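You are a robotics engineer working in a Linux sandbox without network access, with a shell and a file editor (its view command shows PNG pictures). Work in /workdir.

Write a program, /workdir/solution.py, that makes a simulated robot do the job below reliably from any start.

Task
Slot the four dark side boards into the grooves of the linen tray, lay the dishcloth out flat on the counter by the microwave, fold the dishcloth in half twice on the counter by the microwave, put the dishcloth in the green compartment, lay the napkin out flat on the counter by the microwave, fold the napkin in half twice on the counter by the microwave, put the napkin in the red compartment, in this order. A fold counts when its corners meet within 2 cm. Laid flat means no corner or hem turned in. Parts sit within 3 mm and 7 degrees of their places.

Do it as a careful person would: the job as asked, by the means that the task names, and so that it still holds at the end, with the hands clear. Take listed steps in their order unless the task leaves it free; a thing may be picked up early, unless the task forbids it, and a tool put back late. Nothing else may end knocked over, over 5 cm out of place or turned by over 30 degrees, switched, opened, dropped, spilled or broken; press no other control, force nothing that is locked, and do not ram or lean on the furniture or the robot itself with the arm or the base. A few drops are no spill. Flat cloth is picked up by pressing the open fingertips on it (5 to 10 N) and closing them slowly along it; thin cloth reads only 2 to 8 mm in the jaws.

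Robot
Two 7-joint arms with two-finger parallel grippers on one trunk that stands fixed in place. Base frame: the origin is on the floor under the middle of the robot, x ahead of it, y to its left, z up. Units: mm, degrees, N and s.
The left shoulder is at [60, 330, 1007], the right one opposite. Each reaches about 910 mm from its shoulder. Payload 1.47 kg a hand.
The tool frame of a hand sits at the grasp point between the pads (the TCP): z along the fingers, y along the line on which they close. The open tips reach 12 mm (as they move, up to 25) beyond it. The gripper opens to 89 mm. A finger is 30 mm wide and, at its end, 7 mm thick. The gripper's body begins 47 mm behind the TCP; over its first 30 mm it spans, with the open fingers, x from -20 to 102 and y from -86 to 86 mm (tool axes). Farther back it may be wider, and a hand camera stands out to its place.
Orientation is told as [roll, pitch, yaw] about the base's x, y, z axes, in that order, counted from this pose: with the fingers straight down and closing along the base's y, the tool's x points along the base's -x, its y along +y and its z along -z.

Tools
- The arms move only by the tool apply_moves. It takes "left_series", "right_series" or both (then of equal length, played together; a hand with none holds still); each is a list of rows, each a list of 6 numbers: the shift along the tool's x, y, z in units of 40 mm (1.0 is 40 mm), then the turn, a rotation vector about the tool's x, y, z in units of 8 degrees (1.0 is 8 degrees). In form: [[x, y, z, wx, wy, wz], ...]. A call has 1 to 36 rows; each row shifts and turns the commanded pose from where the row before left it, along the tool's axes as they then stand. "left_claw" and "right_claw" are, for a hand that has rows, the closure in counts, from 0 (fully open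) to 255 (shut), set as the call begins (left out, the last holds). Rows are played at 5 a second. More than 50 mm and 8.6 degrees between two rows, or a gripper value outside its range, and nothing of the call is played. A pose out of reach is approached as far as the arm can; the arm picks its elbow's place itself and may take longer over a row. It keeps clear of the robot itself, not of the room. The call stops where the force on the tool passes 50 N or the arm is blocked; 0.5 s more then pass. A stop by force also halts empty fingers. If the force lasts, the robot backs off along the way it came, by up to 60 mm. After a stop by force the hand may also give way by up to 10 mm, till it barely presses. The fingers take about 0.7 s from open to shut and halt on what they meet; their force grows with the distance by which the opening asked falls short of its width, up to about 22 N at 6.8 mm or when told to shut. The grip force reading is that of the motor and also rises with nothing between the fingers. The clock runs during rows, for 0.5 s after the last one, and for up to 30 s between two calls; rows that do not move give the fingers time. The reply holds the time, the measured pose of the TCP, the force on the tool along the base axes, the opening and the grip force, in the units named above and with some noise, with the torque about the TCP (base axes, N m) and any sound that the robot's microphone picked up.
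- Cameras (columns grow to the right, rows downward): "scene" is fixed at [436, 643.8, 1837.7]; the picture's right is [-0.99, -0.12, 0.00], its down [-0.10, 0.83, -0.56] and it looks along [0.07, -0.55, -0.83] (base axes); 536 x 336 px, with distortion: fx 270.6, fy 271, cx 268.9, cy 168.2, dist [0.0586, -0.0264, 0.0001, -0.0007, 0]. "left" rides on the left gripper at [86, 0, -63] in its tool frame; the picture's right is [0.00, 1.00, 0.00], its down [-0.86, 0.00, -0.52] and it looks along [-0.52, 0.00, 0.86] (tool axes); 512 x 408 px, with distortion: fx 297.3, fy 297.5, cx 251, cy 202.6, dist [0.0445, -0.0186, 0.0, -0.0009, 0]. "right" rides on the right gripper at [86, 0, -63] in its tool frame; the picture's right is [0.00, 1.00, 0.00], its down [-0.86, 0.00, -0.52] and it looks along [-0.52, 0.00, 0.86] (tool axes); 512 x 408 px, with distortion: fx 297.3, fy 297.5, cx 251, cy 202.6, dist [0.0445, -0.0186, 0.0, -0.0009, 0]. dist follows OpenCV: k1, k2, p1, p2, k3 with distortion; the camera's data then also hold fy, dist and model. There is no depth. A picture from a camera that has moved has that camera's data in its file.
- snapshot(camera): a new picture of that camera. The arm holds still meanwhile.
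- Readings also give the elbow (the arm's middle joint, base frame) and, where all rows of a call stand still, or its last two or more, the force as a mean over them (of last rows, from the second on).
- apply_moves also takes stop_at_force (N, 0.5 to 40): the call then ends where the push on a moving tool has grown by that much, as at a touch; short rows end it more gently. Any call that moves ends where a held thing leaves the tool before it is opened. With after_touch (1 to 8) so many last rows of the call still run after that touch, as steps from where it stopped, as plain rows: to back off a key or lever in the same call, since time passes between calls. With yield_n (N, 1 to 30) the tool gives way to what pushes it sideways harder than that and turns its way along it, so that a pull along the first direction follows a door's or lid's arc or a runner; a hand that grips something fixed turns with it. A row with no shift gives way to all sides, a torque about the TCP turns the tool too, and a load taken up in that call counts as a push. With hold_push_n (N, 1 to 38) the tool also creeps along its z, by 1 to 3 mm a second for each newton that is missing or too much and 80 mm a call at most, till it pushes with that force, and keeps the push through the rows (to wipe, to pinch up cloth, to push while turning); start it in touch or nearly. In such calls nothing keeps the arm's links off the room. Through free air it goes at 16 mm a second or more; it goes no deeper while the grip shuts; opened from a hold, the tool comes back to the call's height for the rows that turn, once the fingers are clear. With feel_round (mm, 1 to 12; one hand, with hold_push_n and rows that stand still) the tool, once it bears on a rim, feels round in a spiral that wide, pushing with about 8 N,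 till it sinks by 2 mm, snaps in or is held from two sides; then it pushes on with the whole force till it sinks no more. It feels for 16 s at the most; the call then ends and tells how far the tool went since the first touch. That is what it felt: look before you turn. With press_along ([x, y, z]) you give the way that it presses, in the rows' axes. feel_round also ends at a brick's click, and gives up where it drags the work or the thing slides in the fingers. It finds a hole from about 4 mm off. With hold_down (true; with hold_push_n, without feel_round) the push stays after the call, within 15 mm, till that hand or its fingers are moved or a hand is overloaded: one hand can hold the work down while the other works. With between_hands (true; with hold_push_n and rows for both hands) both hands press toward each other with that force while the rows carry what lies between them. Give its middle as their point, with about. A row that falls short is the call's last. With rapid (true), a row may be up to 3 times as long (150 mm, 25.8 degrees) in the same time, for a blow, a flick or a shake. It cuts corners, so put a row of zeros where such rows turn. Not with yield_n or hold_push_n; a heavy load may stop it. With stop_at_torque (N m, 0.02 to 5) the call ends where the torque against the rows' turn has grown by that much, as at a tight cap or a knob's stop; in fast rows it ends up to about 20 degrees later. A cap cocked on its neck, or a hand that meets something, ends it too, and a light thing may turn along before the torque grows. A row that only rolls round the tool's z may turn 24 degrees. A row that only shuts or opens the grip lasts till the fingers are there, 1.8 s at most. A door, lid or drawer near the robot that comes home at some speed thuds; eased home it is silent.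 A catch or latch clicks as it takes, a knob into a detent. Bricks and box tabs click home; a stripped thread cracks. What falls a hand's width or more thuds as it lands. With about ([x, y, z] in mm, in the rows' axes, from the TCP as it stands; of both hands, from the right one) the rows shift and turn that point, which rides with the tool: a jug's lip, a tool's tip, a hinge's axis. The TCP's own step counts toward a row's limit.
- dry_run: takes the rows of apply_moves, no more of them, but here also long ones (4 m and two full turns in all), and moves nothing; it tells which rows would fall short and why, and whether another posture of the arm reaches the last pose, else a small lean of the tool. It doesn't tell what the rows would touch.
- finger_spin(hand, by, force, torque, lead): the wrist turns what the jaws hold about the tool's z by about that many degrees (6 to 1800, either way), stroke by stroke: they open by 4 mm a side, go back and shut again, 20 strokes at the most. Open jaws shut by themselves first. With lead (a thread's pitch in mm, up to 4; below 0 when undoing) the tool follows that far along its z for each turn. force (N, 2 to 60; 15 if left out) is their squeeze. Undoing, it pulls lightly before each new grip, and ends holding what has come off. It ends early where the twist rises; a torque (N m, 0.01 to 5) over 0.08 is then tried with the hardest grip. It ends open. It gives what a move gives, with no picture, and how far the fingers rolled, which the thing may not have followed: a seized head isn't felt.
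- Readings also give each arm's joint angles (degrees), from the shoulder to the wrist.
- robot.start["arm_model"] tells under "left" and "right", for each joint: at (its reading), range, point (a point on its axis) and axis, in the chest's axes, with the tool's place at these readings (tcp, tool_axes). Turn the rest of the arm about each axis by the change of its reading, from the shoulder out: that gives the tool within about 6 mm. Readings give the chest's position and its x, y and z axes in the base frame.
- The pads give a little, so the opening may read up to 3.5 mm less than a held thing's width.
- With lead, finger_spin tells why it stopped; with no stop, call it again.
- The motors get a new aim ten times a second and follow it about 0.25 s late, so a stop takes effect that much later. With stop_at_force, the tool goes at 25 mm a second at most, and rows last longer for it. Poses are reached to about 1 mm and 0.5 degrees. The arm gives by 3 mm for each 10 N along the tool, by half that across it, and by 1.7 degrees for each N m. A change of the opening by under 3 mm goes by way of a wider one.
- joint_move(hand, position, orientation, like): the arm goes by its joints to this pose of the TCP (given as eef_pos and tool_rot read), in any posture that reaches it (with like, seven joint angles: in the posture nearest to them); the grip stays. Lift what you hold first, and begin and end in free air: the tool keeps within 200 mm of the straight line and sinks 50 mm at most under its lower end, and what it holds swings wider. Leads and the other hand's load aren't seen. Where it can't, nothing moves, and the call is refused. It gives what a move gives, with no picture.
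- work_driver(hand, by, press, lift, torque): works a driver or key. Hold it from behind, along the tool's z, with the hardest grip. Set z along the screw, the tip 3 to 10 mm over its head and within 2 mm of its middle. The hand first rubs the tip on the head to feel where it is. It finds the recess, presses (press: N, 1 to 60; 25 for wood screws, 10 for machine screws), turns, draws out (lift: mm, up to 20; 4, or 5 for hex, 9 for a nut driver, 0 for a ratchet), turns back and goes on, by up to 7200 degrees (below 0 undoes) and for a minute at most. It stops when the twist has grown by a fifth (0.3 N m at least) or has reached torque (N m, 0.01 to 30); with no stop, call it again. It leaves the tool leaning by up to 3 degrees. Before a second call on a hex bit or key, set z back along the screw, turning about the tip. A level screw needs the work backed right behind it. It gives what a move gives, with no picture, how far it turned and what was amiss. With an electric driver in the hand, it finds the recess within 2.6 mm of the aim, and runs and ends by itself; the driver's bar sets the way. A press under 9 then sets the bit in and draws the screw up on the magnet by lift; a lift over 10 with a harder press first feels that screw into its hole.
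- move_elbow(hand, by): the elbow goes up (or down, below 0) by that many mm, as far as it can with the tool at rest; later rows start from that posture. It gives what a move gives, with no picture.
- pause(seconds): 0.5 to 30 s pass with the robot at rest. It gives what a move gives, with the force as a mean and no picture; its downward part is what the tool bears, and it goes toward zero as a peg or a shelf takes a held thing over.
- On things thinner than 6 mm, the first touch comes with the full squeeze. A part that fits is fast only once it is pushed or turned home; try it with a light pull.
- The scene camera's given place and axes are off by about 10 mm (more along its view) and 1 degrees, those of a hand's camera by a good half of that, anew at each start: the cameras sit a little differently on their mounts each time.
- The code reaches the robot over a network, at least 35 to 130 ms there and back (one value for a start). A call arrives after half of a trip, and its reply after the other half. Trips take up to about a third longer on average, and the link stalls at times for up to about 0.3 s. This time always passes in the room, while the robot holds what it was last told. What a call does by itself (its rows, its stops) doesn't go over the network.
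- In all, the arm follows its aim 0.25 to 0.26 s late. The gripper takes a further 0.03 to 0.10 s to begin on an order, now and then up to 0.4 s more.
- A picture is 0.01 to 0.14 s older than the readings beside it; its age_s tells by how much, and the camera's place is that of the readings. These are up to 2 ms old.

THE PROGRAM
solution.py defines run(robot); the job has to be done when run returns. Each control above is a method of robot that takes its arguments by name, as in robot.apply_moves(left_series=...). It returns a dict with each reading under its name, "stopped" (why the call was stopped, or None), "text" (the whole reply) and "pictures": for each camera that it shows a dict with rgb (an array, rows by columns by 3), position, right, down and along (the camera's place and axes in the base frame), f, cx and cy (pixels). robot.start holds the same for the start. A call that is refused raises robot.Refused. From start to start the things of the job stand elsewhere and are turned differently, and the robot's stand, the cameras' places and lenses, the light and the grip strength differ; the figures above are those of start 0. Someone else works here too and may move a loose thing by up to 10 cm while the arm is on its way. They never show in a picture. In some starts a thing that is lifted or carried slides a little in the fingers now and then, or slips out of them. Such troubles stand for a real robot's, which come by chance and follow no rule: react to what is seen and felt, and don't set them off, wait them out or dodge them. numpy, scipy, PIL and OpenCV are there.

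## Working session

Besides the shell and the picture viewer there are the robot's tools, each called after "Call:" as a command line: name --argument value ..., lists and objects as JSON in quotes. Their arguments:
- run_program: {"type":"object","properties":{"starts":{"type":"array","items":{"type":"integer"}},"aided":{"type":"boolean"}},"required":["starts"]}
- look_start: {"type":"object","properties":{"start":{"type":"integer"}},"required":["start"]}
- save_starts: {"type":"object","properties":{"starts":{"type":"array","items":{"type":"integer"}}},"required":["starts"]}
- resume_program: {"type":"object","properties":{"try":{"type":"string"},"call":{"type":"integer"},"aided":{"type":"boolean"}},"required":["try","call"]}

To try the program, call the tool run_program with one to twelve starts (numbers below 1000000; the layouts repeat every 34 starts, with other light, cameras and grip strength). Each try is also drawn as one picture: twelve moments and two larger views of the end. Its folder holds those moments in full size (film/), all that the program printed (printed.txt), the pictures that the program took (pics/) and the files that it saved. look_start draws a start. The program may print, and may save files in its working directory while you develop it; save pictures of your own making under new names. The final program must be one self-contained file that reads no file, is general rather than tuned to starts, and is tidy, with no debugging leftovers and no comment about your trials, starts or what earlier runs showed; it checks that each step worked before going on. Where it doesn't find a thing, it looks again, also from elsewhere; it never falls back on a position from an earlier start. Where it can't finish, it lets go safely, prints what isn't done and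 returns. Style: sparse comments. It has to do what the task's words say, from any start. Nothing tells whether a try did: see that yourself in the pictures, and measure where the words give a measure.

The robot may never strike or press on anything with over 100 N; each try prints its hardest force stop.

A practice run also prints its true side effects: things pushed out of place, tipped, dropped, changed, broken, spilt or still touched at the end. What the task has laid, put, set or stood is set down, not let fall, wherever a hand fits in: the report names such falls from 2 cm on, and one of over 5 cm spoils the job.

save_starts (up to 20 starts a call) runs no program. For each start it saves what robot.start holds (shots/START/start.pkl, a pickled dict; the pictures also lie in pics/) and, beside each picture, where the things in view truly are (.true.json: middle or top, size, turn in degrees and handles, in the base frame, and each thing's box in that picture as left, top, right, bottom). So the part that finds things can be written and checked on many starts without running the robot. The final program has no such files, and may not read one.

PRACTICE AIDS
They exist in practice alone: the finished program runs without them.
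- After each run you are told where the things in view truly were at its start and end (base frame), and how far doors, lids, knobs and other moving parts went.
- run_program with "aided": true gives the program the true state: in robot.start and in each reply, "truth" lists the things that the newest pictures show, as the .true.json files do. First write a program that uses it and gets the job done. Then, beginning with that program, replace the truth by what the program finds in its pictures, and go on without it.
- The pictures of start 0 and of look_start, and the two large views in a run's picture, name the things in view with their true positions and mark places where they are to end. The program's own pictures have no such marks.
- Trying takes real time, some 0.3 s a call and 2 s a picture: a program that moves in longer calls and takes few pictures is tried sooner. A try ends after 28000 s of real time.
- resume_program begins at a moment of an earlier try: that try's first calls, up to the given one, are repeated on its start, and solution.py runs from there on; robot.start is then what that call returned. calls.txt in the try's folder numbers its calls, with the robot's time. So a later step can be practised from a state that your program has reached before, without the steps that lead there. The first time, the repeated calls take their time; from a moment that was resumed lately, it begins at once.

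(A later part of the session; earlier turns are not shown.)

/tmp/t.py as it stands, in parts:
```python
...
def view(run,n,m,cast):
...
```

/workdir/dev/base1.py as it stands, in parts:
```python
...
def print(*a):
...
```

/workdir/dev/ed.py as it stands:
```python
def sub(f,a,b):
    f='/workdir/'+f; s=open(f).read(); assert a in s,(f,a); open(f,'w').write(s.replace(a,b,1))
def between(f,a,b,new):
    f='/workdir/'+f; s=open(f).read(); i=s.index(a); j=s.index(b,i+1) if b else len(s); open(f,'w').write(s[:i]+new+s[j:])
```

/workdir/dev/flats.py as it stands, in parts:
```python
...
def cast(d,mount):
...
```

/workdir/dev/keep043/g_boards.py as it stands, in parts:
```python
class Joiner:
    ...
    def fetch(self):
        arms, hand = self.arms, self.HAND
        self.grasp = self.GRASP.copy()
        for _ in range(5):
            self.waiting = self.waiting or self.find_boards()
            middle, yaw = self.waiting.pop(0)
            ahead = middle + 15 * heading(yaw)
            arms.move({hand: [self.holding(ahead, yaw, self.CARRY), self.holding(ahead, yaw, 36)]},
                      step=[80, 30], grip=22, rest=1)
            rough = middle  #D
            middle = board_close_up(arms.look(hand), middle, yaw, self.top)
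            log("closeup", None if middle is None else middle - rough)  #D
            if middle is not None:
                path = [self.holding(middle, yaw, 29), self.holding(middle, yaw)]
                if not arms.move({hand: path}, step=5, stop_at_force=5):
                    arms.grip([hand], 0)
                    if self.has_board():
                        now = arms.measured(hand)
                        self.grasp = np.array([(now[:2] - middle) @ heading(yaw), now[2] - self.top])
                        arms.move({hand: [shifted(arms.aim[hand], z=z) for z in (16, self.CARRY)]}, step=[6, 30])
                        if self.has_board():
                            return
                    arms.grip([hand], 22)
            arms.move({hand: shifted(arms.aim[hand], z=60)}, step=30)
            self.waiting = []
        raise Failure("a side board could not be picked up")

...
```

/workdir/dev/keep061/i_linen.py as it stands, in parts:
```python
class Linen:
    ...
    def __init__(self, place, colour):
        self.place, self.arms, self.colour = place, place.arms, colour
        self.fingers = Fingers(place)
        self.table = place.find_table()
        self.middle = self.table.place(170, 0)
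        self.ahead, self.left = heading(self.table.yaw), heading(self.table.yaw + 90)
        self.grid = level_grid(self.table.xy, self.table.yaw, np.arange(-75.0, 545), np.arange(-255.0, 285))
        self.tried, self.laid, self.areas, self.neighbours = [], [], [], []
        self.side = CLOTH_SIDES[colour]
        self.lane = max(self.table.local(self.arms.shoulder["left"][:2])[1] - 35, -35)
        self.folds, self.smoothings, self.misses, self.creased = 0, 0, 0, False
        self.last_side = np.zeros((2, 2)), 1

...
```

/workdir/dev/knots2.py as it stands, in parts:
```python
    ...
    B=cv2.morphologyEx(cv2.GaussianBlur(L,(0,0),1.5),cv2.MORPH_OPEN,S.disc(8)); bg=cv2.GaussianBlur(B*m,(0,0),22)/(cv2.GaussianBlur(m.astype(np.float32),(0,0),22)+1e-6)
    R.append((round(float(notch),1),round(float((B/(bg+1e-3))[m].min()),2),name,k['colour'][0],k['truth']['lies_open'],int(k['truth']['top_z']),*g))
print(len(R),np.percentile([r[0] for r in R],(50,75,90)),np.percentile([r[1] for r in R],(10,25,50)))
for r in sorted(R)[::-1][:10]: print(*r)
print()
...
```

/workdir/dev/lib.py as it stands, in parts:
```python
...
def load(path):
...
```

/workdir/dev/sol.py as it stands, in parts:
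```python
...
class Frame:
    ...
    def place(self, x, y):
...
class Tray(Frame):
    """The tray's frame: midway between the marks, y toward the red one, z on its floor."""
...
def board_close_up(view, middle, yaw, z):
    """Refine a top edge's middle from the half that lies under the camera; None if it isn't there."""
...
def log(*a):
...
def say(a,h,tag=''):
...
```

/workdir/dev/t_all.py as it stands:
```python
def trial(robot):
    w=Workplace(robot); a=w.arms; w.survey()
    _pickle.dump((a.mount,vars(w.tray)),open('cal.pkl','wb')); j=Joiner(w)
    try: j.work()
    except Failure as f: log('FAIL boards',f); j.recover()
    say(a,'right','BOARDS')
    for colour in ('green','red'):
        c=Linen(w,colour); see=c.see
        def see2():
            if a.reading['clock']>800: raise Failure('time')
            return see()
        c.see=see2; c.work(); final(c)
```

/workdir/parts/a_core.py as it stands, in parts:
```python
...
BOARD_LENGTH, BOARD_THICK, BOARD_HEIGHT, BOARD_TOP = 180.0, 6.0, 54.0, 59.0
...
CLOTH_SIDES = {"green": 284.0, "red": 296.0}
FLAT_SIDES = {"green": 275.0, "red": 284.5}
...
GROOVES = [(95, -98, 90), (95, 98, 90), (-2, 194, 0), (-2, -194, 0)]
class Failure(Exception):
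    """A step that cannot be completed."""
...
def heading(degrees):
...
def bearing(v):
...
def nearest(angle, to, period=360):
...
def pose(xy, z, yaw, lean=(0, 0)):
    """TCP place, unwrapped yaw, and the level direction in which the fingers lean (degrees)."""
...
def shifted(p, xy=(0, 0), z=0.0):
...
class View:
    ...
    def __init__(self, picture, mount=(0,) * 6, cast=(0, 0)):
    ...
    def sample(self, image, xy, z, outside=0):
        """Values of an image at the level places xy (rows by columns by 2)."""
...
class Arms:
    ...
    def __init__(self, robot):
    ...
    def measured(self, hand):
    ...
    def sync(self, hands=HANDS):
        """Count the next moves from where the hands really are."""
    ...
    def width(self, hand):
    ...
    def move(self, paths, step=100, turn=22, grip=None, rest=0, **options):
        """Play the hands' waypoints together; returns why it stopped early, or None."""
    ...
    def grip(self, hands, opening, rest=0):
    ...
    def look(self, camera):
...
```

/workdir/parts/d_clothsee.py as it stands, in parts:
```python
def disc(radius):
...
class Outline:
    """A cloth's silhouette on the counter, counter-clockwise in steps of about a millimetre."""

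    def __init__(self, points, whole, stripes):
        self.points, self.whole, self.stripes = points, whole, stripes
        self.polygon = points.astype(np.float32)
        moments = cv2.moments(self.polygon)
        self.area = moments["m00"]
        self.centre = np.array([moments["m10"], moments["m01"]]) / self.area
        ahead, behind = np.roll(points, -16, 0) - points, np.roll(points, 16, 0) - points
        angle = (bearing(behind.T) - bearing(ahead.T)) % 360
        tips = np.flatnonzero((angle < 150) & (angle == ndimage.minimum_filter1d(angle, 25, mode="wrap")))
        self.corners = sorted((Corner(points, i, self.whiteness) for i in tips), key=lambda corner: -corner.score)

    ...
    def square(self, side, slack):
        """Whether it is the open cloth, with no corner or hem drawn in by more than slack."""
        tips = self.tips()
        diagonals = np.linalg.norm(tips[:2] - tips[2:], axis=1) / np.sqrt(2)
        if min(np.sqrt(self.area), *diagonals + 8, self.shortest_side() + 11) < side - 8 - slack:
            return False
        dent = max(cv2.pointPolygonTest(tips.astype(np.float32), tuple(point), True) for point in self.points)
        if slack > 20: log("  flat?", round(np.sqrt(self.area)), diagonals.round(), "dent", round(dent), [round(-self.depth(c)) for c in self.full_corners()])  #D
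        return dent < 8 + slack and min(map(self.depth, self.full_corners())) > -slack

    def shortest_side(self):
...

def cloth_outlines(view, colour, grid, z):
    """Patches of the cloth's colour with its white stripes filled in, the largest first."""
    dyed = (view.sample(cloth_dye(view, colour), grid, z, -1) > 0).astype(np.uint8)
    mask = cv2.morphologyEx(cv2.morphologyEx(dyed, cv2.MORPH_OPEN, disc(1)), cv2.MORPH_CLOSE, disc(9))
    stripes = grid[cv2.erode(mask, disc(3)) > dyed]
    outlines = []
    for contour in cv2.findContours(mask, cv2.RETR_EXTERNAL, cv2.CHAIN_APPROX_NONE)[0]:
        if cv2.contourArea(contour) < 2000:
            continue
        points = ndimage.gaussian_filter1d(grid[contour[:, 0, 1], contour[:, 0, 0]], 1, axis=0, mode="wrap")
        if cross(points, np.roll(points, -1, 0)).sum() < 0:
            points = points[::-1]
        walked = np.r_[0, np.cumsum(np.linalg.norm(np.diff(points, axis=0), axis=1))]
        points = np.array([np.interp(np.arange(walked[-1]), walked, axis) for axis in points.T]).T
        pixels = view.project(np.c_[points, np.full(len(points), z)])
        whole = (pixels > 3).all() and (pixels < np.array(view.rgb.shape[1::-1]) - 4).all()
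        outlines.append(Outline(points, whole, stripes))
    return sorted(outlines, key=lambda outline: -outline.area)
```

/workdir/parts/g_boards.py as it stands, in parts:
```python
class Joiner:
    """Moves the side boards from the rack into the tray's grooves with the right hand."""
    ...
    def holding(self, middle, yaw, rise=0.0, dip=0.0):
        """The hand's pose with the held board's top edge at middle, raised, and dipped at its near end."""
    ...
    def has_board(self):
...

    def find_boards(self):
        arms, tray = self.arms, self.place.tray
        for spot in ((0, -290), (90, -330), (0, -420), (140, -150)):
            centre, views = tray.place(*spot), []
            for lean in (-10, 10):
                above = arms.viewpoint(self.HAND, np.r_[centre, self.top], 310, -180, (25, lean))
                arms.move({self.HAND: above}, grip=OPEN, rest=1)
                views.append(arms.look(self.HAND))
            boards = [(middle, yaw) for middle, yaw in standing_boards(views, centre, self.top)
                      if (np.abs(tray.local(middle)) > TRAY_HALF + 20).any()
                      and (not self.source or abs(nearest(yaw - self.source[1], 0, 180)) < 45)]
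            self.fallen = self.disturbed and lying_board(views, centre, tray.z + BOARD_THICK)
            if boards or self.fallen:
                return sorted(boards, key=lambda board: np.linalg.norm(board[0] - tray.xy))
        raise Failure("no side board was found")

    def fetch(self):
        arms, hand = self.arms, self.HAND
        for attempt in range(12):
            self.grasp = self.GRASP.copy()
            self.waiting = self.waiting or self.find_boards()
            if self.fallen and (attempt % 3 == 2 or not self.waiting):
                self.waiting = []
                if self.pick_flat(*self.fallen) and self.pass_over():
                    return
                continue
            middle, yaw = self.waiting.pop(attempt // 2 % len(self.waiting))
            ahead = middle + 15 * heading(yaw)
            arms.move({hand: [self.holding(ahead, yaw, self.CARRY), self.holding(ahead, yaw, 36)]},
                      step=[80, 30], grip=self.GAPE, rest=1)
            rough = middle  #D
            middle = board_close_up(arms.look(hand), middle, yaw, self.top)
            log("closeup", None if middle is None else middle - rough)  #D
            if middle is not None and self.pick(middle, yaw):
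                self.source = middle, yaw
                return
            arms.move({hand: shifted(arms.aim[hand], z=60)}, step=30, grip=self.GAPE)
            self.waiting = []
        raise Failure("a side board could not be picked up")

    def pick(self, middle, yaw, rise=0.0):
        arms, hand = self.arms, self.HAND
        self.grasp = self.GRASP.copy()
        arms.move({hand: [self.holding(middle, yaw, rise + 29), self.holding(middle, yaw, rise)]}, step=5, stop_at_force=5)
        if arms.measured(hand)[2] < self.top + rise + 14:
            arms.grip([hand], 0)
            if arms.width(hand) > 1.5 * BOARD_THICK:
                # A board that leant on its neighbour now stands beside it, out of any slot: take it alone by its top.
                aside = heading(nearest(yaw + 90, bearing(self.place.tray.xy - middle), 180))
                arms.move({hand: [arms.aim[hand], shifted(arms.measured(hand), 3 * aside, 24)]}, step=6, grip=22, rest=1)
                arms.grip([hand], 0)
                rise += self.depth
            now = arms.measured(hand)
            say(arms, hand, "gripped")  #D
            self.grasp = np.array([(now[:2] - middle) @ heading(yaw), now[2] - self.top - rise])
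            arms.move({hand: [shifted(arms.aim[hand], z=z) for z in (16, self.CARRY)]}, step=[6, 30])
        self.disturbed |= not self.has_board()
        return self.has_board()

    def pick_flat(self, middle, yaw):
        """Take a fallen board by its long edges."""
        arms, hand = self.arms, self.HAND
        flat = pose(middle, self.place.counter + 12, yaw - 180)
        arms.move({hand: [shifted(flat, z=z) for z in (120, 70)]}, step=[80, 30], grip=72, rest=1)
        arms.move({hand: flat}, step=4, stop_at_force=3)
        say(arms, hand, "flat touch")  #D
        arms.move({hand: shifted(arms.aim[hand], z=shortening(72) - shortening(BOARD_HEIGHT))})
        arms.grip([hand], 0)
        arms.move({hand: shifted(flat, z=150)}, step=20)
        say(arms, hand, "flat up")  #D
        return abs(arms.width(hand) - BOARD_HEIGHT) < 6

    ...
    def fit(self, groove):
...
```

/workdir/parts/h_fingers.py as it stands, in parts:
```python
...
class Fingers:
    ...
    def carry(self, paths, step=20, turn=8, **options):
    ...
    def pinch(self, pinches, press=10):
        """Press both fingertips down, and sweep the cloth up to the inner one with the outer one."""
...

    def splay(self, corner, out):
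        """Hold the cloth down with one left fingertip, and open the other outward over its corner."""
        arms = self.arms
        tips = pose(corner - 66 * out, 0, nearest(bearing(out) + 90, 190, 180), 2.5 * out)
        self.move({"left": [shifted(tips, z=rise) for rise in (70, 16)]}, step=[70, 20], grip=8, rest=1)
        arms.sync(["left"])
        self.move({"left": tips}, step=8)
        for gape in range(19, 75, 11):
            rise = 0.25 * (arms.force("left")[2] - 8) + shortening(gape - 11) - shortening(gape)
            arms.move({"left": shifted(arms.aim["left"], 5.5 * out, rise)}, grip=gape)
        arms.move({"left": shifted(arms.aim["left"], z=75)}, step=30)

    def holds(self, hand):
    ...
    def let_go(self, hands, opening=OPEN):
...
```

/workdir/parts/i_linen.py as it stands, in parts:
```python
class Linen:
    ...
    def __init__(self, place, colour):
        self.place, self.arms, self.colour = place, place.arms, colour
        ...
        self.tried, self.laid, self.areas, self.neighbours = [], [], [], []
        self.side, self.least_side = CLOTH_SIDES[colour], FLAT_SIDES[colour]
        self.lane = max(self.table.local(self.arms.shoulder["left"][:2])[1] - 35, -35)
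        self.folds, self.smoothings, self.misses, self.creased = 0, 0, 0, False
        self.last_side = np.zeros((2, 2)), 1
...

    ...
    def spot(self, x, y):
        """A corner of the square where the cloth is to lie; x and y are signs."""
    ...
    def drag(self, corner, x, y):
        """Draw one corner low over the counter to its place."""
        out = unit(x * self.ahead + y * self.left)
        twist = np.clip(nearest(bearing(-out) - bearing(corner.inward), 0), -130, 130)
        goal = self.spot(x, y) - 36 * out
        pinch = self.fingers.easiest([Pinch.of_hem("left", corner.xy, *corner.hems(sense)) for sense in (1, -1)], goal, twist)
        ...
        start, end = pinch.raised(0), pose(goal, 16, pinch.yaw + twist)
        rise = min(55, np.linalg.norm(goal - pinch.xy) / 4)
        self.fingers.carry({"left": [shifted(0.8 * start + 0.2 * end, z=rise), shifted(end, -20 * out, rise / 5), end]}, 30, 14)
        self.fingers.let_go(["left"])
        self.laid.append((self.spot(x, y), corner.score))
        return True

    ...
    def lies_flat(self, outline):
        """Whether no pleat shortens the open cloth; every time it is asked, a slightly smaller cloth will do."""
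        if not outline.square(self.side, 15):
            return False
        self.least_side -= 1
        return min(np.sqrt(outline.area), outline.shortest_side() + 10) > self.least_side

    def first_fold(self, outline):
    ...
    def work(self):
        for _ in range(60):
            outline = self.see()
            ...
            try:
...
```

View /workdir/dev/v.png

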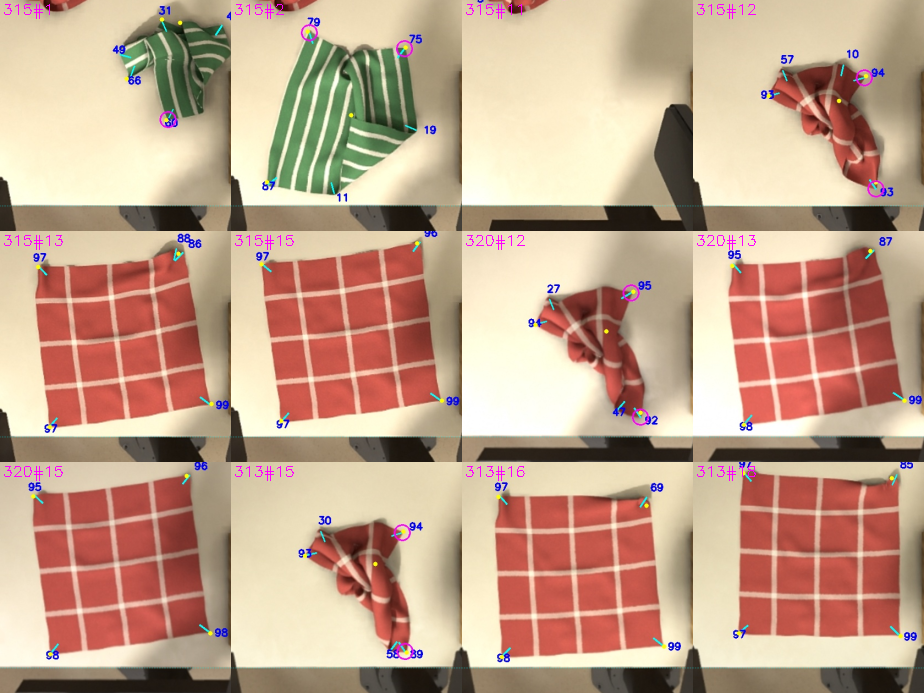

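```bash
cd /workdir && sed -e "s/R.append((round(float(notch),1),/R.append((100-int(100*sorted([q.score for q in o.corners])[::-1][:4][-1]),/" dev/knots2.py > /tmp/k3.py && sed -i 's/\[::-1\]\[:10\]/[::-1][:20]/' /tmp/k3.py && python3 /tmp/k3.py
```

```text
107 [15.  20.  26.4] [0.616 0.75  0.8  ]
36 0.47 066/322#13 g 1.0 925 2/3/15 4/25
34 0.76 056/89#7 g 1.0 919 2/2/6 4/20
32 0.78 054/7#8 g 0.97 919 2/9/9 4/18
31 0.79 056/71#9 g 1.0 920 2/6/7 4/29
29 0.81 054/35#4 g 0.98 921 2/3/6 4/8
29 0.79 066/317#5 g 0.99 919 2/5/7 4/10
28 0.48 066/309#12 g 0.98 923 - 2/3/10
27 0.81 054/22#8 g 1.0 919 2/5/14 -
27 0.8 063/2#9 g 0.99 920 2/3/7 4/15
27 0.67 064/114#13 g 0.98 924 2/1/7 4/16
27 0.55 066/309#11 g 0.99 921 - 2/6/14
26 0.75 056/73#11 g 0.98 920 2/4/6 4/16
25 0.83 054/67#8 g 1.0 917 2/3/5 -
25 0.71 054/34#4 g 0.98 921 2/8/11 4/17
25 0.7 066/307#7 g 0.99 920 2/4/4 4/17
25 0.58 066/309#24 g 0.98 923 2/5/17
24 0.85 054/15#9 g 0.98 919 2/5/7 -
24 0.77 066/313#8 g 0.99 919 2/4/6 4/9
24 0.48 066/309#14 g 0.98 923 2/3/10 4/19
23 0.75 063/7#10 g 0.97 921 2/20/25

13 0.42 064/105#6 g 0.96 926 2/8/9 4/14
18 0.47 066/309#13 g 0.98 923 2/6/14 4/19
36 0.47 066/322#13 g 1.0 925 2/3/15 4/25
28 0.48 066/309#12 g 0.98 923 - 2/3/10
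24 0.48 066/309#14 g 0.98 923 2/3/10 4/19
5 0.53 064/102#18 r 0.98 923 2/5/13 4/22
27 0.55 066/309#11 g 0.99 921 - 2/6/14
25 0.58 066/309#24 g 0.98 923 2/5/17
21 0.6 063/26#8 g 0.98 920 2/5/9 4/11
14 0.61 054/48#6 g 0.97 925 2/8/35 4/23
19 0.61 056/74#10 g 0.98 923 2/6/9 4/16
4 0.62 053/39#6 r 0.98 921 2/6/12 4/20
23 0.62 064/118#7 g 1.0 922 2/4/8 2/3/7
8 0.63 054/37#17 r 0.97 919 2/7/7

31 0.79 056/71#9 g 1.0 920 2/6/7 4/29
10 0.81 056/72#19 r 0.97 925 2/9/17 4/12
20 0.79 056/76#7 g 0.99 918 2/7/20 4/52
11 0.73 056/77#18 g 0.98 918 2/10/32 2/8/26
34 0.76 056/89#7 g 1.0 919 2/2/6 4/20
19 0.83 056/98#7 g 0.99 920 2/6/15 4/22
5 0.53 064/102#18 r 0.98 923 2/5/13 4/22
18 0.82 064/129#8 g 0.99 926 2/5/8 4/20
27 0.55 066/309#11 g 0.99 921 - 2/6/14
28 0.48 066/309#12 g 0.98 923 - 2/3/10
11 0.63 066/313#18 r 0.95 925 2/2/36 2/1/40
5 0.84 066/320#15 r 0.97 922 2/5/19 4/17
36 0.47 066/322#13 g 1.0 925 2/3/15 4/25
3 0.87 066/336#15 r 0.98 923 2/1/22 4/17
```

```bash
cd /workdir && cat > /tmp/e.py <<'P'
import sys; sys.path.insert(0,'/workdir/dev')
from ed import sub
L='parts/i_linen.py'; H='parts/h_fingers.py'; G='parts/g_boards.py'; C='parts/c_boardsee.py'; D='parts/d_clothsee.py'; A='parts/a_core.py'
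sub(L,'"""Draw one corner low over the counter to its place."""','"""Draw one corner to its place; toward the free end of the counter there is room to draw it higher and farther."""')
sub(L,"goal = self.spot(x, y) - 36 * out","beyond, highest = (20, 130) if x < 0 < y else (0, 55)\n        goal = self.spot(x, y) + (beyond - 36) * out")
sub(L,'''        rise = min(55, np.linalg.norm(goal - pinch.xy) / 4)
        self.fingers.carry({"left": [shifted(0.8 * start + 0.2 * end, z=rise), shifted(end, -20 * out, rise / 5), end]}, 30, 14)
        self.fingers.let_go(["left"])
        self.laid.append((self.spot(x, y), corner.score))
''','''        scale = min(1, np.linalg.norm(goal - pinch.xy) / 220)
        path = [shifted(start + share * (end - start), z=scale * rise) for share, rise in zip((0.2, 0.7), rises)]
        self.fingers.carry({"left": path + [shifted(end, -20 * out, 11 * scale), end]}, 30, 14)
        self.fingers.pat_down(end, heading(bearing(pinch.way) + twist))
        self.laid.append((goal + 36 * out, corner.score))
''')
sub(L,"beyond, highest = (20, 130) if x < 0 < y else (0, 55)","beyond, *rises = (20, 130, 110) if x < 0 < y else (0, 55, 25)")
sub(H,'''    def splay(''','''    def pat_down(self, tips, way):
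        """Let go of a corner, and flatten the curl that the left hand's pinch leaves in a single layer."""
        arms = self.arms
        if arms.width("left") > 4.5:
            return self.let_go(["left"])
        tips = pose(tips[:2] - 4 * way, 0, tips[3])
        arms.grip(["left"], 50, rest=1)
        arms.move({"left": shifted(arms.aim["left"], z=25)}, step=15)
        self.move({"left": shifted(tips, z=35)}, grip=0, rest=2)
        arms.sync(["left"])
        self.move({"left": [shifted(tips, z=12), shifted(tips, -4 * way, -1)]}, step=[12, 5], rest=1)
        say(arms, "left", "pat")  #D
        self.let_go(["left"], 16 * self.holds("left"))

    def splay(''')
sub(D,'''    def __init__(self, points, whole, stripes):
        self.points, self.whole, self.stripes = points, whole, stripes''','''    def __init__(self, points, whole, stripes, darkest):
        self.points, self.whole, self.stripes, self.darkest = points, whole, stripes, darkest''')
sub(D,'''def cloth_outlines(''','''def relative_light(light, patch):
    """The light at each place of a patch, stripes aside, compared with that around it."""
    plain = cv2.morphologyEx(cv2.GaussianBlur(light, (0, 0), 1.5), cv2.MORPH_OPEN, disc(8))
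    weight, around = (cv2.GaussianBlur(image * patch, (0, 0), 22) for image in (np.ones_like(plain), plain))
    return (plain * weight / (around + 1e-3))[patch > 0]


def cloth_outlines(''')
sub(D,'''    outlines = []
''','''    light = view.sample(view.rgb.max(2).astype(np.float32), grid, z)
    outlines = []
''')
sub(D,'''        outlines.append(Outline(points, whole, stripes))''','''        patch = cv2.erode(cv2.fillPoly(np.zeros_like(mask), [contour]), disc(4))
        outlines.append(Outline(points, whole, stripes, relative_light(light, patch).min(initial=1)))''')
sub(D,'''"dent", round(dent),''','''"dent", round(dent), "dark", float(self.darkest),''')
sub(L,'''        """Whether no pleat shortens the open cloth; every time it is asked, a slightly smaller cloth will do."""''','''        """Whether no pleat shortens the open cloth and no tuck shades it; a little less strict each time."""''')
sub(L,'''        self.least_side -= 1
        return min(np.sqrt(outline.area), outline.shortest_side() + 10) > self.least_side
''','''        self.inspections += 1
        size = min(np.sqrt(outline.area), outline.shortest_side() + 10)
        return size > FLAT_SIDES[self.colour] - self.inspections and outline.darkest > 0.73 - 0.08 * self.inspections
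''')
sub(L,"self.side, self.least_side = CLOTH_SIDES[colour], FLAT_SIDES[colour]","self.side = CLOTH_SIDES[colour]")
sub(L,"self.folds, self.smoothings, self.misses, self.creased = 0, 0, 0, False","self.folds, self.smoothings, self.inspections, self.misses, self.creased = 0, 0, 0, 0, False")
sub(L,"for _ in range(60):","for _ in range(45):")
P
python3 /tmp/e.py; dev/mk.sh dev/t_all.py; python3 dev/mock.py 2>&1 | grep -v spread | tail -12 | cut -c1-200
python3 - <<'P' > /workdir/dev/t_r1.py
import pickle,re
out={}
for run in('066_start310','056_start84'):
    m,T=pickle.load(open(f'/workdir/runs/{run}/cal.pkl','rb')); c=re.findall(r'cast (\S+) (\S+)',open(f'/workdir/runs/{run}/log.txt').read())
    out[run]=({h:v.tolist() for h,v in m.items()},[*map(float,T['xy']),float(T['z']),float(T['yaw'])],[float(x) for x in c[1]] if c else [0,0])
print('CAL=%r'%out)
print('''def trial(robot):
    w=resumed(robot); a=w.arms; late=robot.start['clock']>100; m,T,c=CAL['066_start310' if late else '056_start84']
    a.mount={h:np.array(v) for h,v in m.items()}; w.tray=Tray(*T); w.counter=w.tray.z-16; a.cast['right']=c
    j=Joiner(w); j.disturbed=True; j.source=(np.array([505.,-386]),0.)
    t0=robot.start['clock']; fb=j.find_boards
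    def fb2():
        if a.reading['clock']>t0+50: raise Failure('time')
        return fb()
    j.find_boards=fb2
    j.fit(GROOVES[3 if late else 0]); say(a,'right','DONE')
''')
P
dev/res.sh dev/t_r1.py 066_start310
```

```text
    outline = next(iter(self.outlines(view, self.colour)), None)
                        ~~~~~~~~~~~~~^^^^^^^^^^^^^^^^^^^
  File "/workdir/dev/sol.py", line 1305, in outlines
    return cloth_outlines(view, colour, self.grid, self.place.counter + 2)
  File "/workdir/dev/sol.py", line 639, in cloth_outlines
    patch = cv2.erode(cv2.fillPoly(np.zeros_like(mask), [contour]), disc(4))
                      ~~~~~~~~~~~~^^^^^^^^^^^^^^^^^^^^^^^^^^^^^^^^
cv2.error: OpenCV(4.12.0) :-1: error: (-5:Bad argument) in function 'fillPoly'
> Overload resolution failed:
>  - fillPoly() missing required argument 'color' (pos 3)
>  - fillPoly() missing required argument 'color' (pos 3)
```

Call:
resume_program --try "066_start310" --call 106 --aided true

```text
start 310: the program ran to its end; ended at 213 s after 50 calls; force stops 0; side effects: none; picture: runs/068_start310/film.png
truly, at the start (base frame, mm): side board middle [505.0, -384.0, 942.0], turned 2.0 degrees; side board middle [506.0, -417.0, 942.0], turned 2.0 degrees; side board middle [508.0, -451.0, 942.0], turned 2.0 degrees; side board middle [509.0, -485.0, 942.0], turned 2.0 degrees; dishcloth middle [631.0, 150.0, 929.0], its own corners [[591.0, 243.0, 929.0], [699.0, 179.0, 911.0], [693.0, 146.0, 920.0], [516.0, 171.0, 911.0]], 26% lying open; counter by the microwave top [630.0, 250.0, 910.0], turned -90.0 degrees; green compartment top [502.0, -242.0, 926.0], turned -90.0 degrees; napkin middle [775.0, 393.0, 933.0], its own corners [[786.0, 369.0, 911.0],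 [751.0, 288.0, 913.0], [796.0, 324.0, 911.0], [776.0, 477.0, 911.0]], 20% lying open; red compartment top [502.0, -48.0, 926.0], turned -90.0 degrees; linen tray middle [505.0, -145.0, 933.0], turned -90.0 degrees
truly, at the end (base frame, mm): side board middle [599.0, -243.0, 942.0], turned 90.0 degrees; side board middle [598.0, -48.0, 942.0], turned 90.0 degrees; side board middle [502.0, -339.0, 942.0], turned 180.0 degrees; side board middle [501.0, 48.0, 942.0], turned 0.0 degrees; dishcloth middle [631.0, 150.0, 929.0], its own corners [[591.0, 243.0, 929.0], [699.0, 179.0, 911.0], [693.0, 146.0, 920.0], [516.0, 171.0, 911.0]], 26% lying open; counter by the microwave top [630.0, 250.0, 910.0], turned -90.0 degrees; green compartment top [501.0, -243.0, 926.0], turned -90.0 degrees; napkin middle [775.0, 393.0, 933.0], its own corners [[786.0, 369.0, 911.0], [751.0, 288.0, 913.0], [796.0, 324.0, 911.0], [776.0, 477.0, 911.0]], 20% lying open; red compartment top [501.0, -49.0, 926.0], turned -90.0 degrees; slotted rack middle [508.0, -435.0, 918.0], turned -88.0 degrees; linen tray middle [504.0, -146.0, 933.0], turned -90.0 degrees; bread slice middle [712.0, -269.0, 928.0]; cheddar strip middle [457.0, -572.0, 920.0], turned -2.0 degrees; cheddar strip middle [553.0, -572.0, 920.0], turned 2.0 degrees; high heat spatula middle [800.0, -455.0, 926.0], turned 177.0 degrees; ham strip middle [457.0, -644.0, 921.0], turned -2.0 degrees
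truly, parts that move: microwave power dial turns from 0 (shut) to 180 (open) degrees: 180 at the start, 180 to 180 on the way, 180 at the end; middle cabinet drawer slides from 0 (shut) to 475 (open) mm: 0 at the start, 0 to 0 on the way, 0 at the end; microwave timer dial turns from 0 (shut) to 300 (open) degrees: 0 at the start, 0 to 0 on the way, 0 at the end; left cabinet drawer slides from 0 (shut) to 475 (open) mm: 0 at the start, 0 to 0 on the way, 0 at the end
```

Call:
resume_program --try "056_start84" --call 36 --aided true

```text
start 84: the program ran to its end; ended at 103 s after 46 calls; force stops 0; side effects: none; picture: runs/069_start84/film.png
truly, at the start (base frame, mm): side board middle [497.0, -388.0, 942.0], turned 0.0 degrees; side board middle [497.0, -422.0, 942.0], turned 0.0 degrees; side board middle [497.0, -456.0, 942.0], turned 0.0 degrees; side board middle [496.0, -490.0, 942.0], turned 0.0 degrees; dishcloth middle [631.0, 150.0, 929.0], its own corners [[591.0, 243.0, 929.0], [699.0, 179.0, 911.0], [693.0, 146.0, 920.0], [516.0, 171.0, 911.0]], 26% lying open; counter by the microwave top [630.0, 250.0, 910.0], turned -90.0 degrees; green compartment top [502.0, -242.0, 926.0], turned -90.0 degrees; napkin middle [775.0, 393.0, 933.0], its own corners [[786.0, 369.0, 911.0], [751.0, 288.0, 913.0], [796.0, 324.0, 911.0], [776.0, 477.0, 911.0]], 20% lying open; red compartment top [502.0, -48.0, 926.0], turned -90.0 degrees; linen tray middle [505.0, -145.0, 933.0], turned -90.0 degrees; slotted rack middle [497.0, -439.0, 918.0], turned -90.0 degrees
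truly, at the end (base frame, mm): side board middle [515.0, -406.0, 948.0], turned 0.0 degrees; side board middle [498.0, -426.0, 942.0], turned 1.0 degrees; side board middle [599.0, -244.0, 942.0], turned 90.0 degrees; side board middle [498.0, -494.0, 942.0], turned 1.0 degrees; dishcloth middle [631.0, 150.0, 929.0], its own corners [[591.0, 243.0, 929.0], [699.0, 179.0, 911.0], [693.0, 146.0, 920.0], [516.0, 171.0, 911.0]], 26% lying open; counter by the microwave top [630.0, 250.0, 910.0], turned -90.0 degrees; green compartment top [502.0, -243.0, 926.0], turned -90.0 degrees; napkin middle [775.0, 393.0, 933.0], its own corners [[786.0, 369.0, 911.0], [751.0, 288.0, 913.0], [796.0, 324.0, 911.0], [776.0, 477.0, 911.0]], 20% lying open; red compartment top [502.0, -49.0, 926.0], turned -90.0 degrees; bread slice middle [712.0, -269.0, 928.0]; linen tray middle [505.0, -146.0, 933.0], turned -90.0 degrees; bread slice middle [710.0, -113.0, 928.0]; plastic board middle [770.0, -190.0, 915.0], turned -90.0 degrees; slotted rack middle [498.0, -443.0, 918.0], turned -89.0 degrees; cheese slice middle [825.0, -265.0, 923.0]; ham slice middle [821.0, -111.0, 923.0]
truly, parts that move: microwave power dial turns from 0 (shut) to 180 (open) degrees: 180 at the start, 180 to 180 on the way, 180 at the end; middle cabinet drawer slides from 0 (shut) to 475 (open) mm: 0 at the start, 0 to 0 on the way, 0 at the end
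```

```bash
cd /workdir && python3 -c "
import sys; sys.path.insert(0,'dev')
from ed import sub
sub('parts/d_clothsee.py','[contour]), disc(4))','[contour], 1), disc(4))')"; cut -c1-190 runs/068_start310/log.txt; echo;  cut -c1-190 runs/069_start84/log.txt | head -36; python3 dev/mont.py 4 0.6 $(ls runs/068_start310/pics/*.png | tail -9 | head -6) $(ls runs/069_start84/pics/*right.png | tail -n +2| head -10)
```

```text
  board 0.62 [615.4, -283.8] -90.00
  lying? [511.4, -423.8] [54.3, 179.7] 84.61
flat touch r t 151.80 rt 205 [510.5, -423.3, 944.2, -185.4, 0.2, -0.1] F [-0.5, 0.1, 2.4] w 72.20 0.60 q [78, -10, -86, 121, -12, 60, 3]
flat up r t 156.10 rt 212 [513.1, -424.1, 1073.0, -185.5, 0.0, 0.0] F [0.3, 0.7, 0.0] w 54.20 27.30 q [69, -13, -73, 103, -13, 82, 4]
passed l t 165.10 rt 227 [433.9, -120.9, 1117.3, 16.3, 47.8, -29.7] F [0.0, 0.9, -0.1] w 6.10 26.90 q [53, -8, -2, 123, -58, 19, -64]
passed r t 165.10 rt 229 [509.3, -150.6, 1109.9, -180.4, 0.4, 51.9] F [-0.8, -1.0, 0.5] w 54.20 27.20 q [87, -30, -71, 116, 24, 62, 6]
passed l t 177.50 rt 247 [432.2, -120.0, 1117.2, -0.0, 45.1, -0.1] F [0.4, -0.8, 0.2] w 6.10 27.20 q [59, 3, 5, 102, -47, 61, -98]
passed r t 177.50 rt 248 [503.5, -120.2, 1123.9, -0.0, -19.7, 0.1] F [0.0, 0.5, -0.1] w 5.80 27.30 q [162, -48, -91, 55, -37, 125, -128]
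offset [-0.4, 0.1] grasp [6.0, 4.0] inhand [8.2, 0.5]
regripped r t 194.30 rt 276 [509.3, -339.4, 985.4, -182.3, 20.2, -1.1] F [-0.9, -0.2, 0.1] w 6.00 27.30 q [59, -32, -54, 137, -39, 48, 30]
offset [-0.6, 0.1] grasp [8.2, 4.7] inhand [8.8, 0.5]
corner [ 0.5  0.2 -5.7 -0.1 -0.2 -0.3] r t 203.30 rt 294 [509.7, -339.0, 984.0, -180.2, 22.3, -0.3] F [-0.1, 0.1, 0.0] w 6.00 26.90 q [59, -33, -55, 139, -42, 45, 30]
slid [-1.4  0.1 -5.5 -0.2 -0.  -0.3] r t 204.60 rt 296 [504.8, -339.1, 984.2, -180.3, 22.5, -0.4] F [1.8, 0.1, -0.8] w 6.00 27.40 q [58, -34, -54, 140, -42, 46, 30]
down [ 0.6  0.4  0.1  0.1  0.1 -0.3] r t 207.20 rt 300 [508.8, -338.8, 974.5, -180.0, 20.1, -0.4] F [0.3, 0.4, 0.4] w 6.00 26.70 q [60, -32, -56, 138, -40, 46, 28]
pressed -0.6 r t 212.20 rt 309 [499.9, -339.4, 996.8, -180.1, 19.9, 0.2] F [-0.1, 0.4, 1.0] w 0.00 21.60 q [58, -35, -52, 137, -38, 50, 27]
DONE r t 213.00 rt 310 [500.2, -339.5, 1025.3, -180.0, 20.2, -0.1] F [0.9, -0.6, 1.0] w 0.00 23.00 q [57, -36, -49, 134, -36, 55, 26]

  board 0.98 [498.1, -487.4] 0.00
  board 0.92 [498.1, -453.4] 0.00
  board 0.84 [497.1, -428.4] 0.00
  lying? [514.2, -425.9] [194.1, 84.2] 0.38
closeup [16.5, 5.0]
gripped r t 58.90 rt 73 [520.0, -419.5, 1008.4, -180.4, 20.2, 0.6] F [-0.5, 0.2, 0.1] w 0.20 21.90 q [51, -29, -57, 131, -29, 48, 10]
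  board 0.98 [500.1, -492.4] 1.00
  board 0.97 [499.5, -458.5] 1.00
  lying? [515.6, -411.9] [43.0, 189.0] 90.00
closeup [2.0, -0.5]
gripped r t 71.60 rt 87 [506.7, -459.6, 973.2, -179.0, 20.0, 0.3] F [0.8, -0.7, 0.3] w 6.10 27.60 q [54, -35, -66, 134, -39, 46, 9]
offset [0.1, 0.1] grasp [5.2, 4.1] inhand [8.4, 1.5]
regripped r t 82.80 rt 101 [599.6, -232.9, 984.0, -92.8, 1.1, 20.3] F [0.5, 1.0, 1.1] w 6.30 26.90 q [118, -48, -92, 100, -32, 70, -57]
offset [-0.2, 0.1] grasp [8.4, 3.9] inhand [10.4, 1.2]
corner [ 0.4 -0.4 -4.2  0.  -0.3  0.2] r t 92.40 rt 113 [599.2, -231.8, 984.2, -89.9, -0.3, 22.7] F [0.8, -0.6, -0.6] w 6.30 27.30 q [118, -50, -92, 99, -31, 71, -61]
slid [ 1.  -0.9 -4.3  0.  -0.3  0.3] r t 93.70 rt 114 [599.8, -235.3, 984.1, -89.9, -0.3, 22.8] F [-1.4, 1.9, -0.1] w 6.30 27.30 q [118, -51, -92, 99, -31, 71, -61]
down [ 0.5 -0.5 -0.2  0.1 -0.   0.3] r t 96.10 rt 117 [599.3, -232.8, 972.8, -89.9, -0.0, 20.3] F [-1.6, -0.3, 4.2] w 6.30 27.50 q [119, -50, -93, 100, -33, 70, -60]
pressed 0.2 r t 101.60 rt 123 [600.2, -243.1, 997.0, -90.0, -0.0, 20.3] F [0.1, -0.5, 0.6] w 0.20 21.70 q [118, -49, -92, 97, -31, 74, -61]
DONE r t 102.60 rt 125 [596.8, -240.6, 1024.9, -90.0, -0.3, 19.9] F [-0.9, 0.7, 0.6] w 0.20 22.30 q [119, -47, -90, 94, -30, 78, -61]
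```

View /workdir/dev/v.png

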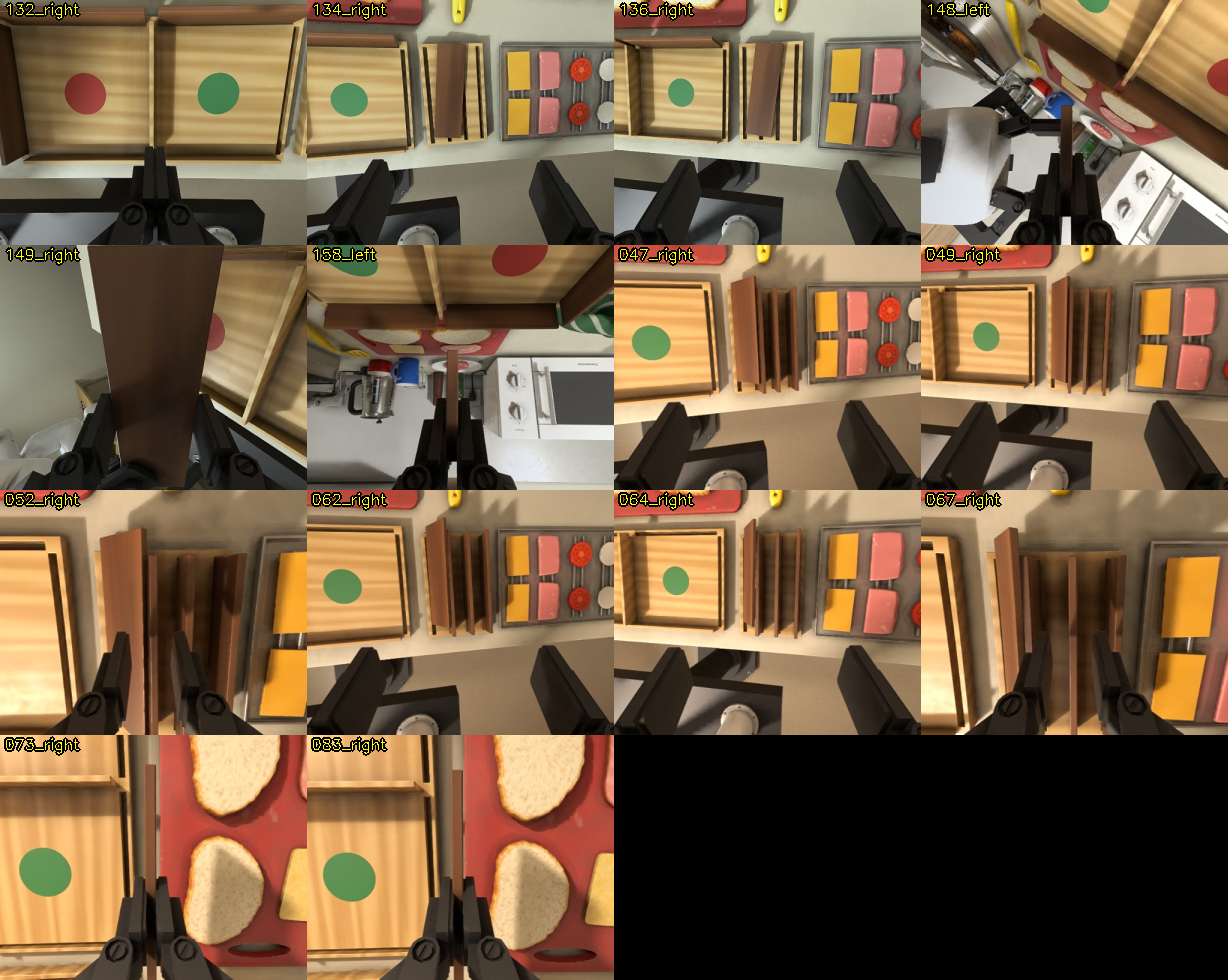

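```bash
cd /workdir && cat > /tmp/e.py <<'P'
import sys; sys.path.insert(0,'/workdir/dev')
from ed import sub,between
G='parts/g_boards.py'
between(G,"        if arms.measured(hand)[2] < self.top + rise + 14:","    def pick_flat",'''        if arms.measured(hand)[2] < self.top + rise + 17:
            arms.grip([hand], 0)
            say(arms, hand, "gripped")  #D
            if arms.width(hand) > 1.5 * BOARD_THICK:
                self.single_out(middle, yaw)
                rise = self.depth
            now = arms.measured(hand)
            self.grasp = np.array([(now[:2] - middle) @ heading(yaw), now[2] - self.top - rise])
        if self.has_board():
            arms.move({hand: [shifted(arms.aim[hand], z=z) for z in (16, self.CARRY)]}, step=[6, 30])
        if not self.has_board():
            self.disturbed = True
            arms.grip([hand], self.GAPE)
        return self.has_board()

    def single_out(self, middle, yaw):
        """Draw a board that leans on its neighbour upright, let that sink back into its slot, and grip above it."""
        arms, hand = self.arms, self.HAND
        arms.move({hand: shifted(arms.aim[hand], z=15)}, step=4, rest=2)
        say(arms, hand, "pair")  #D
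        arms.grip([hand], 17, rest=3)
        aside = heading(nearest(yaw + 90, bearing(self.place.tray.xy - middle), 180))
        arms.move({hand: self.holding(middle + 3 * aside, yaw, 23)}, step=3, rest=1)
        arms.grip([hand], 0)
        say(arms, hand, "single"); arms.look(hand)  #D

''')
sub(G,"arms.move({hand: shifted(arms.aim[hand], z=60)}, step=30, grip=self.GAPE)","arms.move({hand: shifted(arms.aim[hand], z=60)}, step=30)")
P
python3 /tmp/e.py; dev/mk.sh dev/t_all.py; python3 dev/mock.py 2>&1 | grep -v spread | tail -8 | cut -c1-200; sed -i 's/t0+50/t0+15/' dev/t_r1.py; dev/res.sh dev/t_r1.py 066_start310
```

```text
(0, 0)
Traceback (most recent call last):
  File "/workdir/dev/mock.py", line 35, in <module>
    o=rect(c.middle,0,284,284)
  File "/workdir/dev/mock.py", line 30, in rect
    return Outline(np.concatenate([np.linspace(k[i-1],k[i],int(np.linalg.norm(k[i]-k[i-1])),endpoint=False) for i in range(4)]),True,np.zeros((0,2)))
TypeError: Outline.__init__() missing 1 required positional argument: 'darkest'
```

Call:
resume_program --try "056_start84" --call 36 --aided true

```text
start 84: the program ran to its end; ended at 56 s after 16 calls; force stops 0; side effects: none; picture: runs/070_start84/film.png
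truly, at the start (base frame, mm): side board middle [497.0, -388.0, 942.0], turned 0.0 degrees; side board middle [497.0, -422.0, 942.0], turned 0.0 degrees; side board middle [497.0, -456.0, 942.0], turned 0.0 degrees; side board middle [496.0, -490.0, 942.0], turned 0.0 degrees; dishcloth middle [631.0, 150.0, 929.0], its own corners [[591.0, 243.0, 929.0], [699.0, 179.0, 911.0], [693.0, 146.0, 920.0], [516.0, 171.0, 911.0]], 26% lying open; counter by the microwave top [630.0, 250.0, 910.0], turned -90.0 degrees; green compartment top [502.0, -242.0, 926.0], turned -90.0 degrees; napkin middle [775.0, 393.0, 933.0], its own corners [[786.0, 369.0, 911.0], [751.0, 288.0, 913.0], [796.0, 324.0, 911.0], [776.0, 477.0, 911.0]], 20% lying open; red compartment top [502.0, -48.0, 926.0], turned -90.0 degrees; linen tray middle [505.0, -145.0, 933.0], turned -90.0 degrees; slotted rack middle [497.0, -439.0, 918.0], turned -90.0 degrees
truly, at the end (base frame, mm): side board middle [514.0, -404.0, 945.0], turned 0.0 degrees; side board middle [497.0, -425.0, 942.0], turned 0.0 degrees; side board middle [497.0, -455.0, 942.0], turned 0.0 degrees; side board middle [497.0, -489.0, 942.0], turned 0.0 degrees; dishcloth middle [631.0, 150.0, 929.0], its own corners [[591.0, 243.0, 929.0], [699.0, 179.0, 911.0], [693.0, 146.0, 920.0], [516.0, 171.0, 911.0]], 26% lying open; counter by the microwave top [630.0, 250.0, 910.0], turned -90.0 degrees; green compartment top [502.0, -242.0, 926.0], turned -90.0 degrees; napkin middle [775.0, 393.0, 933.0], its own corners [[786.0, 369.0, 911.0], [751.0, 288.0, 913.0], [796.0, 324.0, 911.0], [776.0, 477.0, 911.0]], 20% lying open; red compartment top [502.0, -48.0, 926.0], turned -90.0 degrees; slotted rack middle [497.0, -438.0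, 918.0], turned -90.0 degrees; cheddar strip middle [553.0, -572.0, 920.0], turned 2.0 degrees; cheddar strip middle [457.0, -572.0, 920.0], turned -2.0 degrees; ham strip middle [553.0, -644.0, 921.0], turned 2.0 degrees; ham strip middle [457.0, -644.0, 921.0], turned -2.0 degrees; bread slice middle [712.0, -269.0, 928.0]; high heat spatula middle [800.0, -455.0, 926.0], turned 177.0 degrees
```

```bash
cd /workdir && cut -c1-190 runs/070_start84/log.txt | head -22; python3 dev/mont.py 3 0.7 $(ls runs/070_start84/pics/*right.png | tail -n +4| head -3)
```

```text
  board 0.96 [498.1, -487.4] 0.00
  board 0.91 [498.1, -454.4] 0.00
  board 0.88 [497.1, -428.4] 0.00
  lying? [460.6, -664.9] [28.2, 47.1] 87.40
  lying? [514.1, -420.9] [194.0, 73.0] -0.00
closeup None
  board 0.97 [498.1, -487.4] 0.00
  board 0.89 [498.1, -453.4] 0.00
  board 0.84 [497.1, -428.4] 0.00
  lying? [461.1, -665.9] [26.4, 46.0] 87.27
  lying? [515.6, -414.4] [62.0, 191.0] 90.00
closeup None
, line 1687, in run
    try: trial(robot)
         ~~~~~^^^^^^^
  File "solution.py", line 1770, in trial
    j.fit(GROOVES[3 if late else 0]); say(a,'right','DONE')
    ~~~~~^^^^^^^^^^^^^^^^^^^^^^^^^^^
  File "solution.py", line 999, in fit
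    self.fetch()
    ~~~~~~~~~~^^
  File "solution.py", line 816, in fetch
```

View /workdir/dev/v.png

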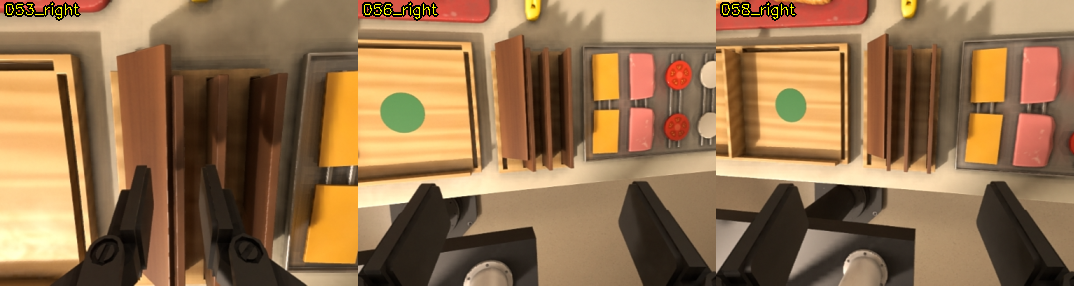

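```bash
cd /workdir && cat > /tmp/e.py <<'P'
import sys; sys.path.insert(0,'/workdir/dev')
from ed import sub,between
G='parts/g_boards.py'
between(G,"            rough = middle  #D","            arms.move({hand: shifted(arms.aim[hand], z=60)}",'''            seen = board_close_up(arms.look(hand), middle, yaw, self.top)
            log("closeup", None if seen is None else seen - middle)  #D
            if seen is None and self.disturbed and attempt % 2:
                # A board that slipped may lean on this one and hide its edge.
                seen = middle + 5 * self.trayward(middle, yaw)
            if seen is not None and self.pick(seen, yaw):
                self.source = seen, yaw
                return
''')
sub(G,'''    def find_boards(''','''    def trayward(self, middle, yaw):
        return heading(nearest(yaw + 90, bearing(self.place.tray.xy - middle), 180))

    def find_boards(''')
sub(G,'''        aside = heading(nearest(yaw + 90, bearing(self.place.tray.xy - middle), 180))
        arms.move({hand: self.holding(middle + 3 * aside, yaw, 23)}''','''        arms.move({hand: self.holding(middle + 3 * self.trayward(middle, yaw), yaw, 23)}''')
sub('dev/mock.py',"True,np.zeros((0,2)))","True,np.zeros((0,2)),1)")
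P
python3 /tmp/e.py; dev/mk.sh dev/t_all.py; python3 dev/mock.py 2>&1 | grep -v spread | tail -8 | cut -c1-200; dev/res.sh dev/t_r1.py 066_start310
```

```text
(50, 50)
  stowed False
(0, 100)
  stowed False
(-50, -50)
  stowed False
(-50, 50)
  stowed False
```

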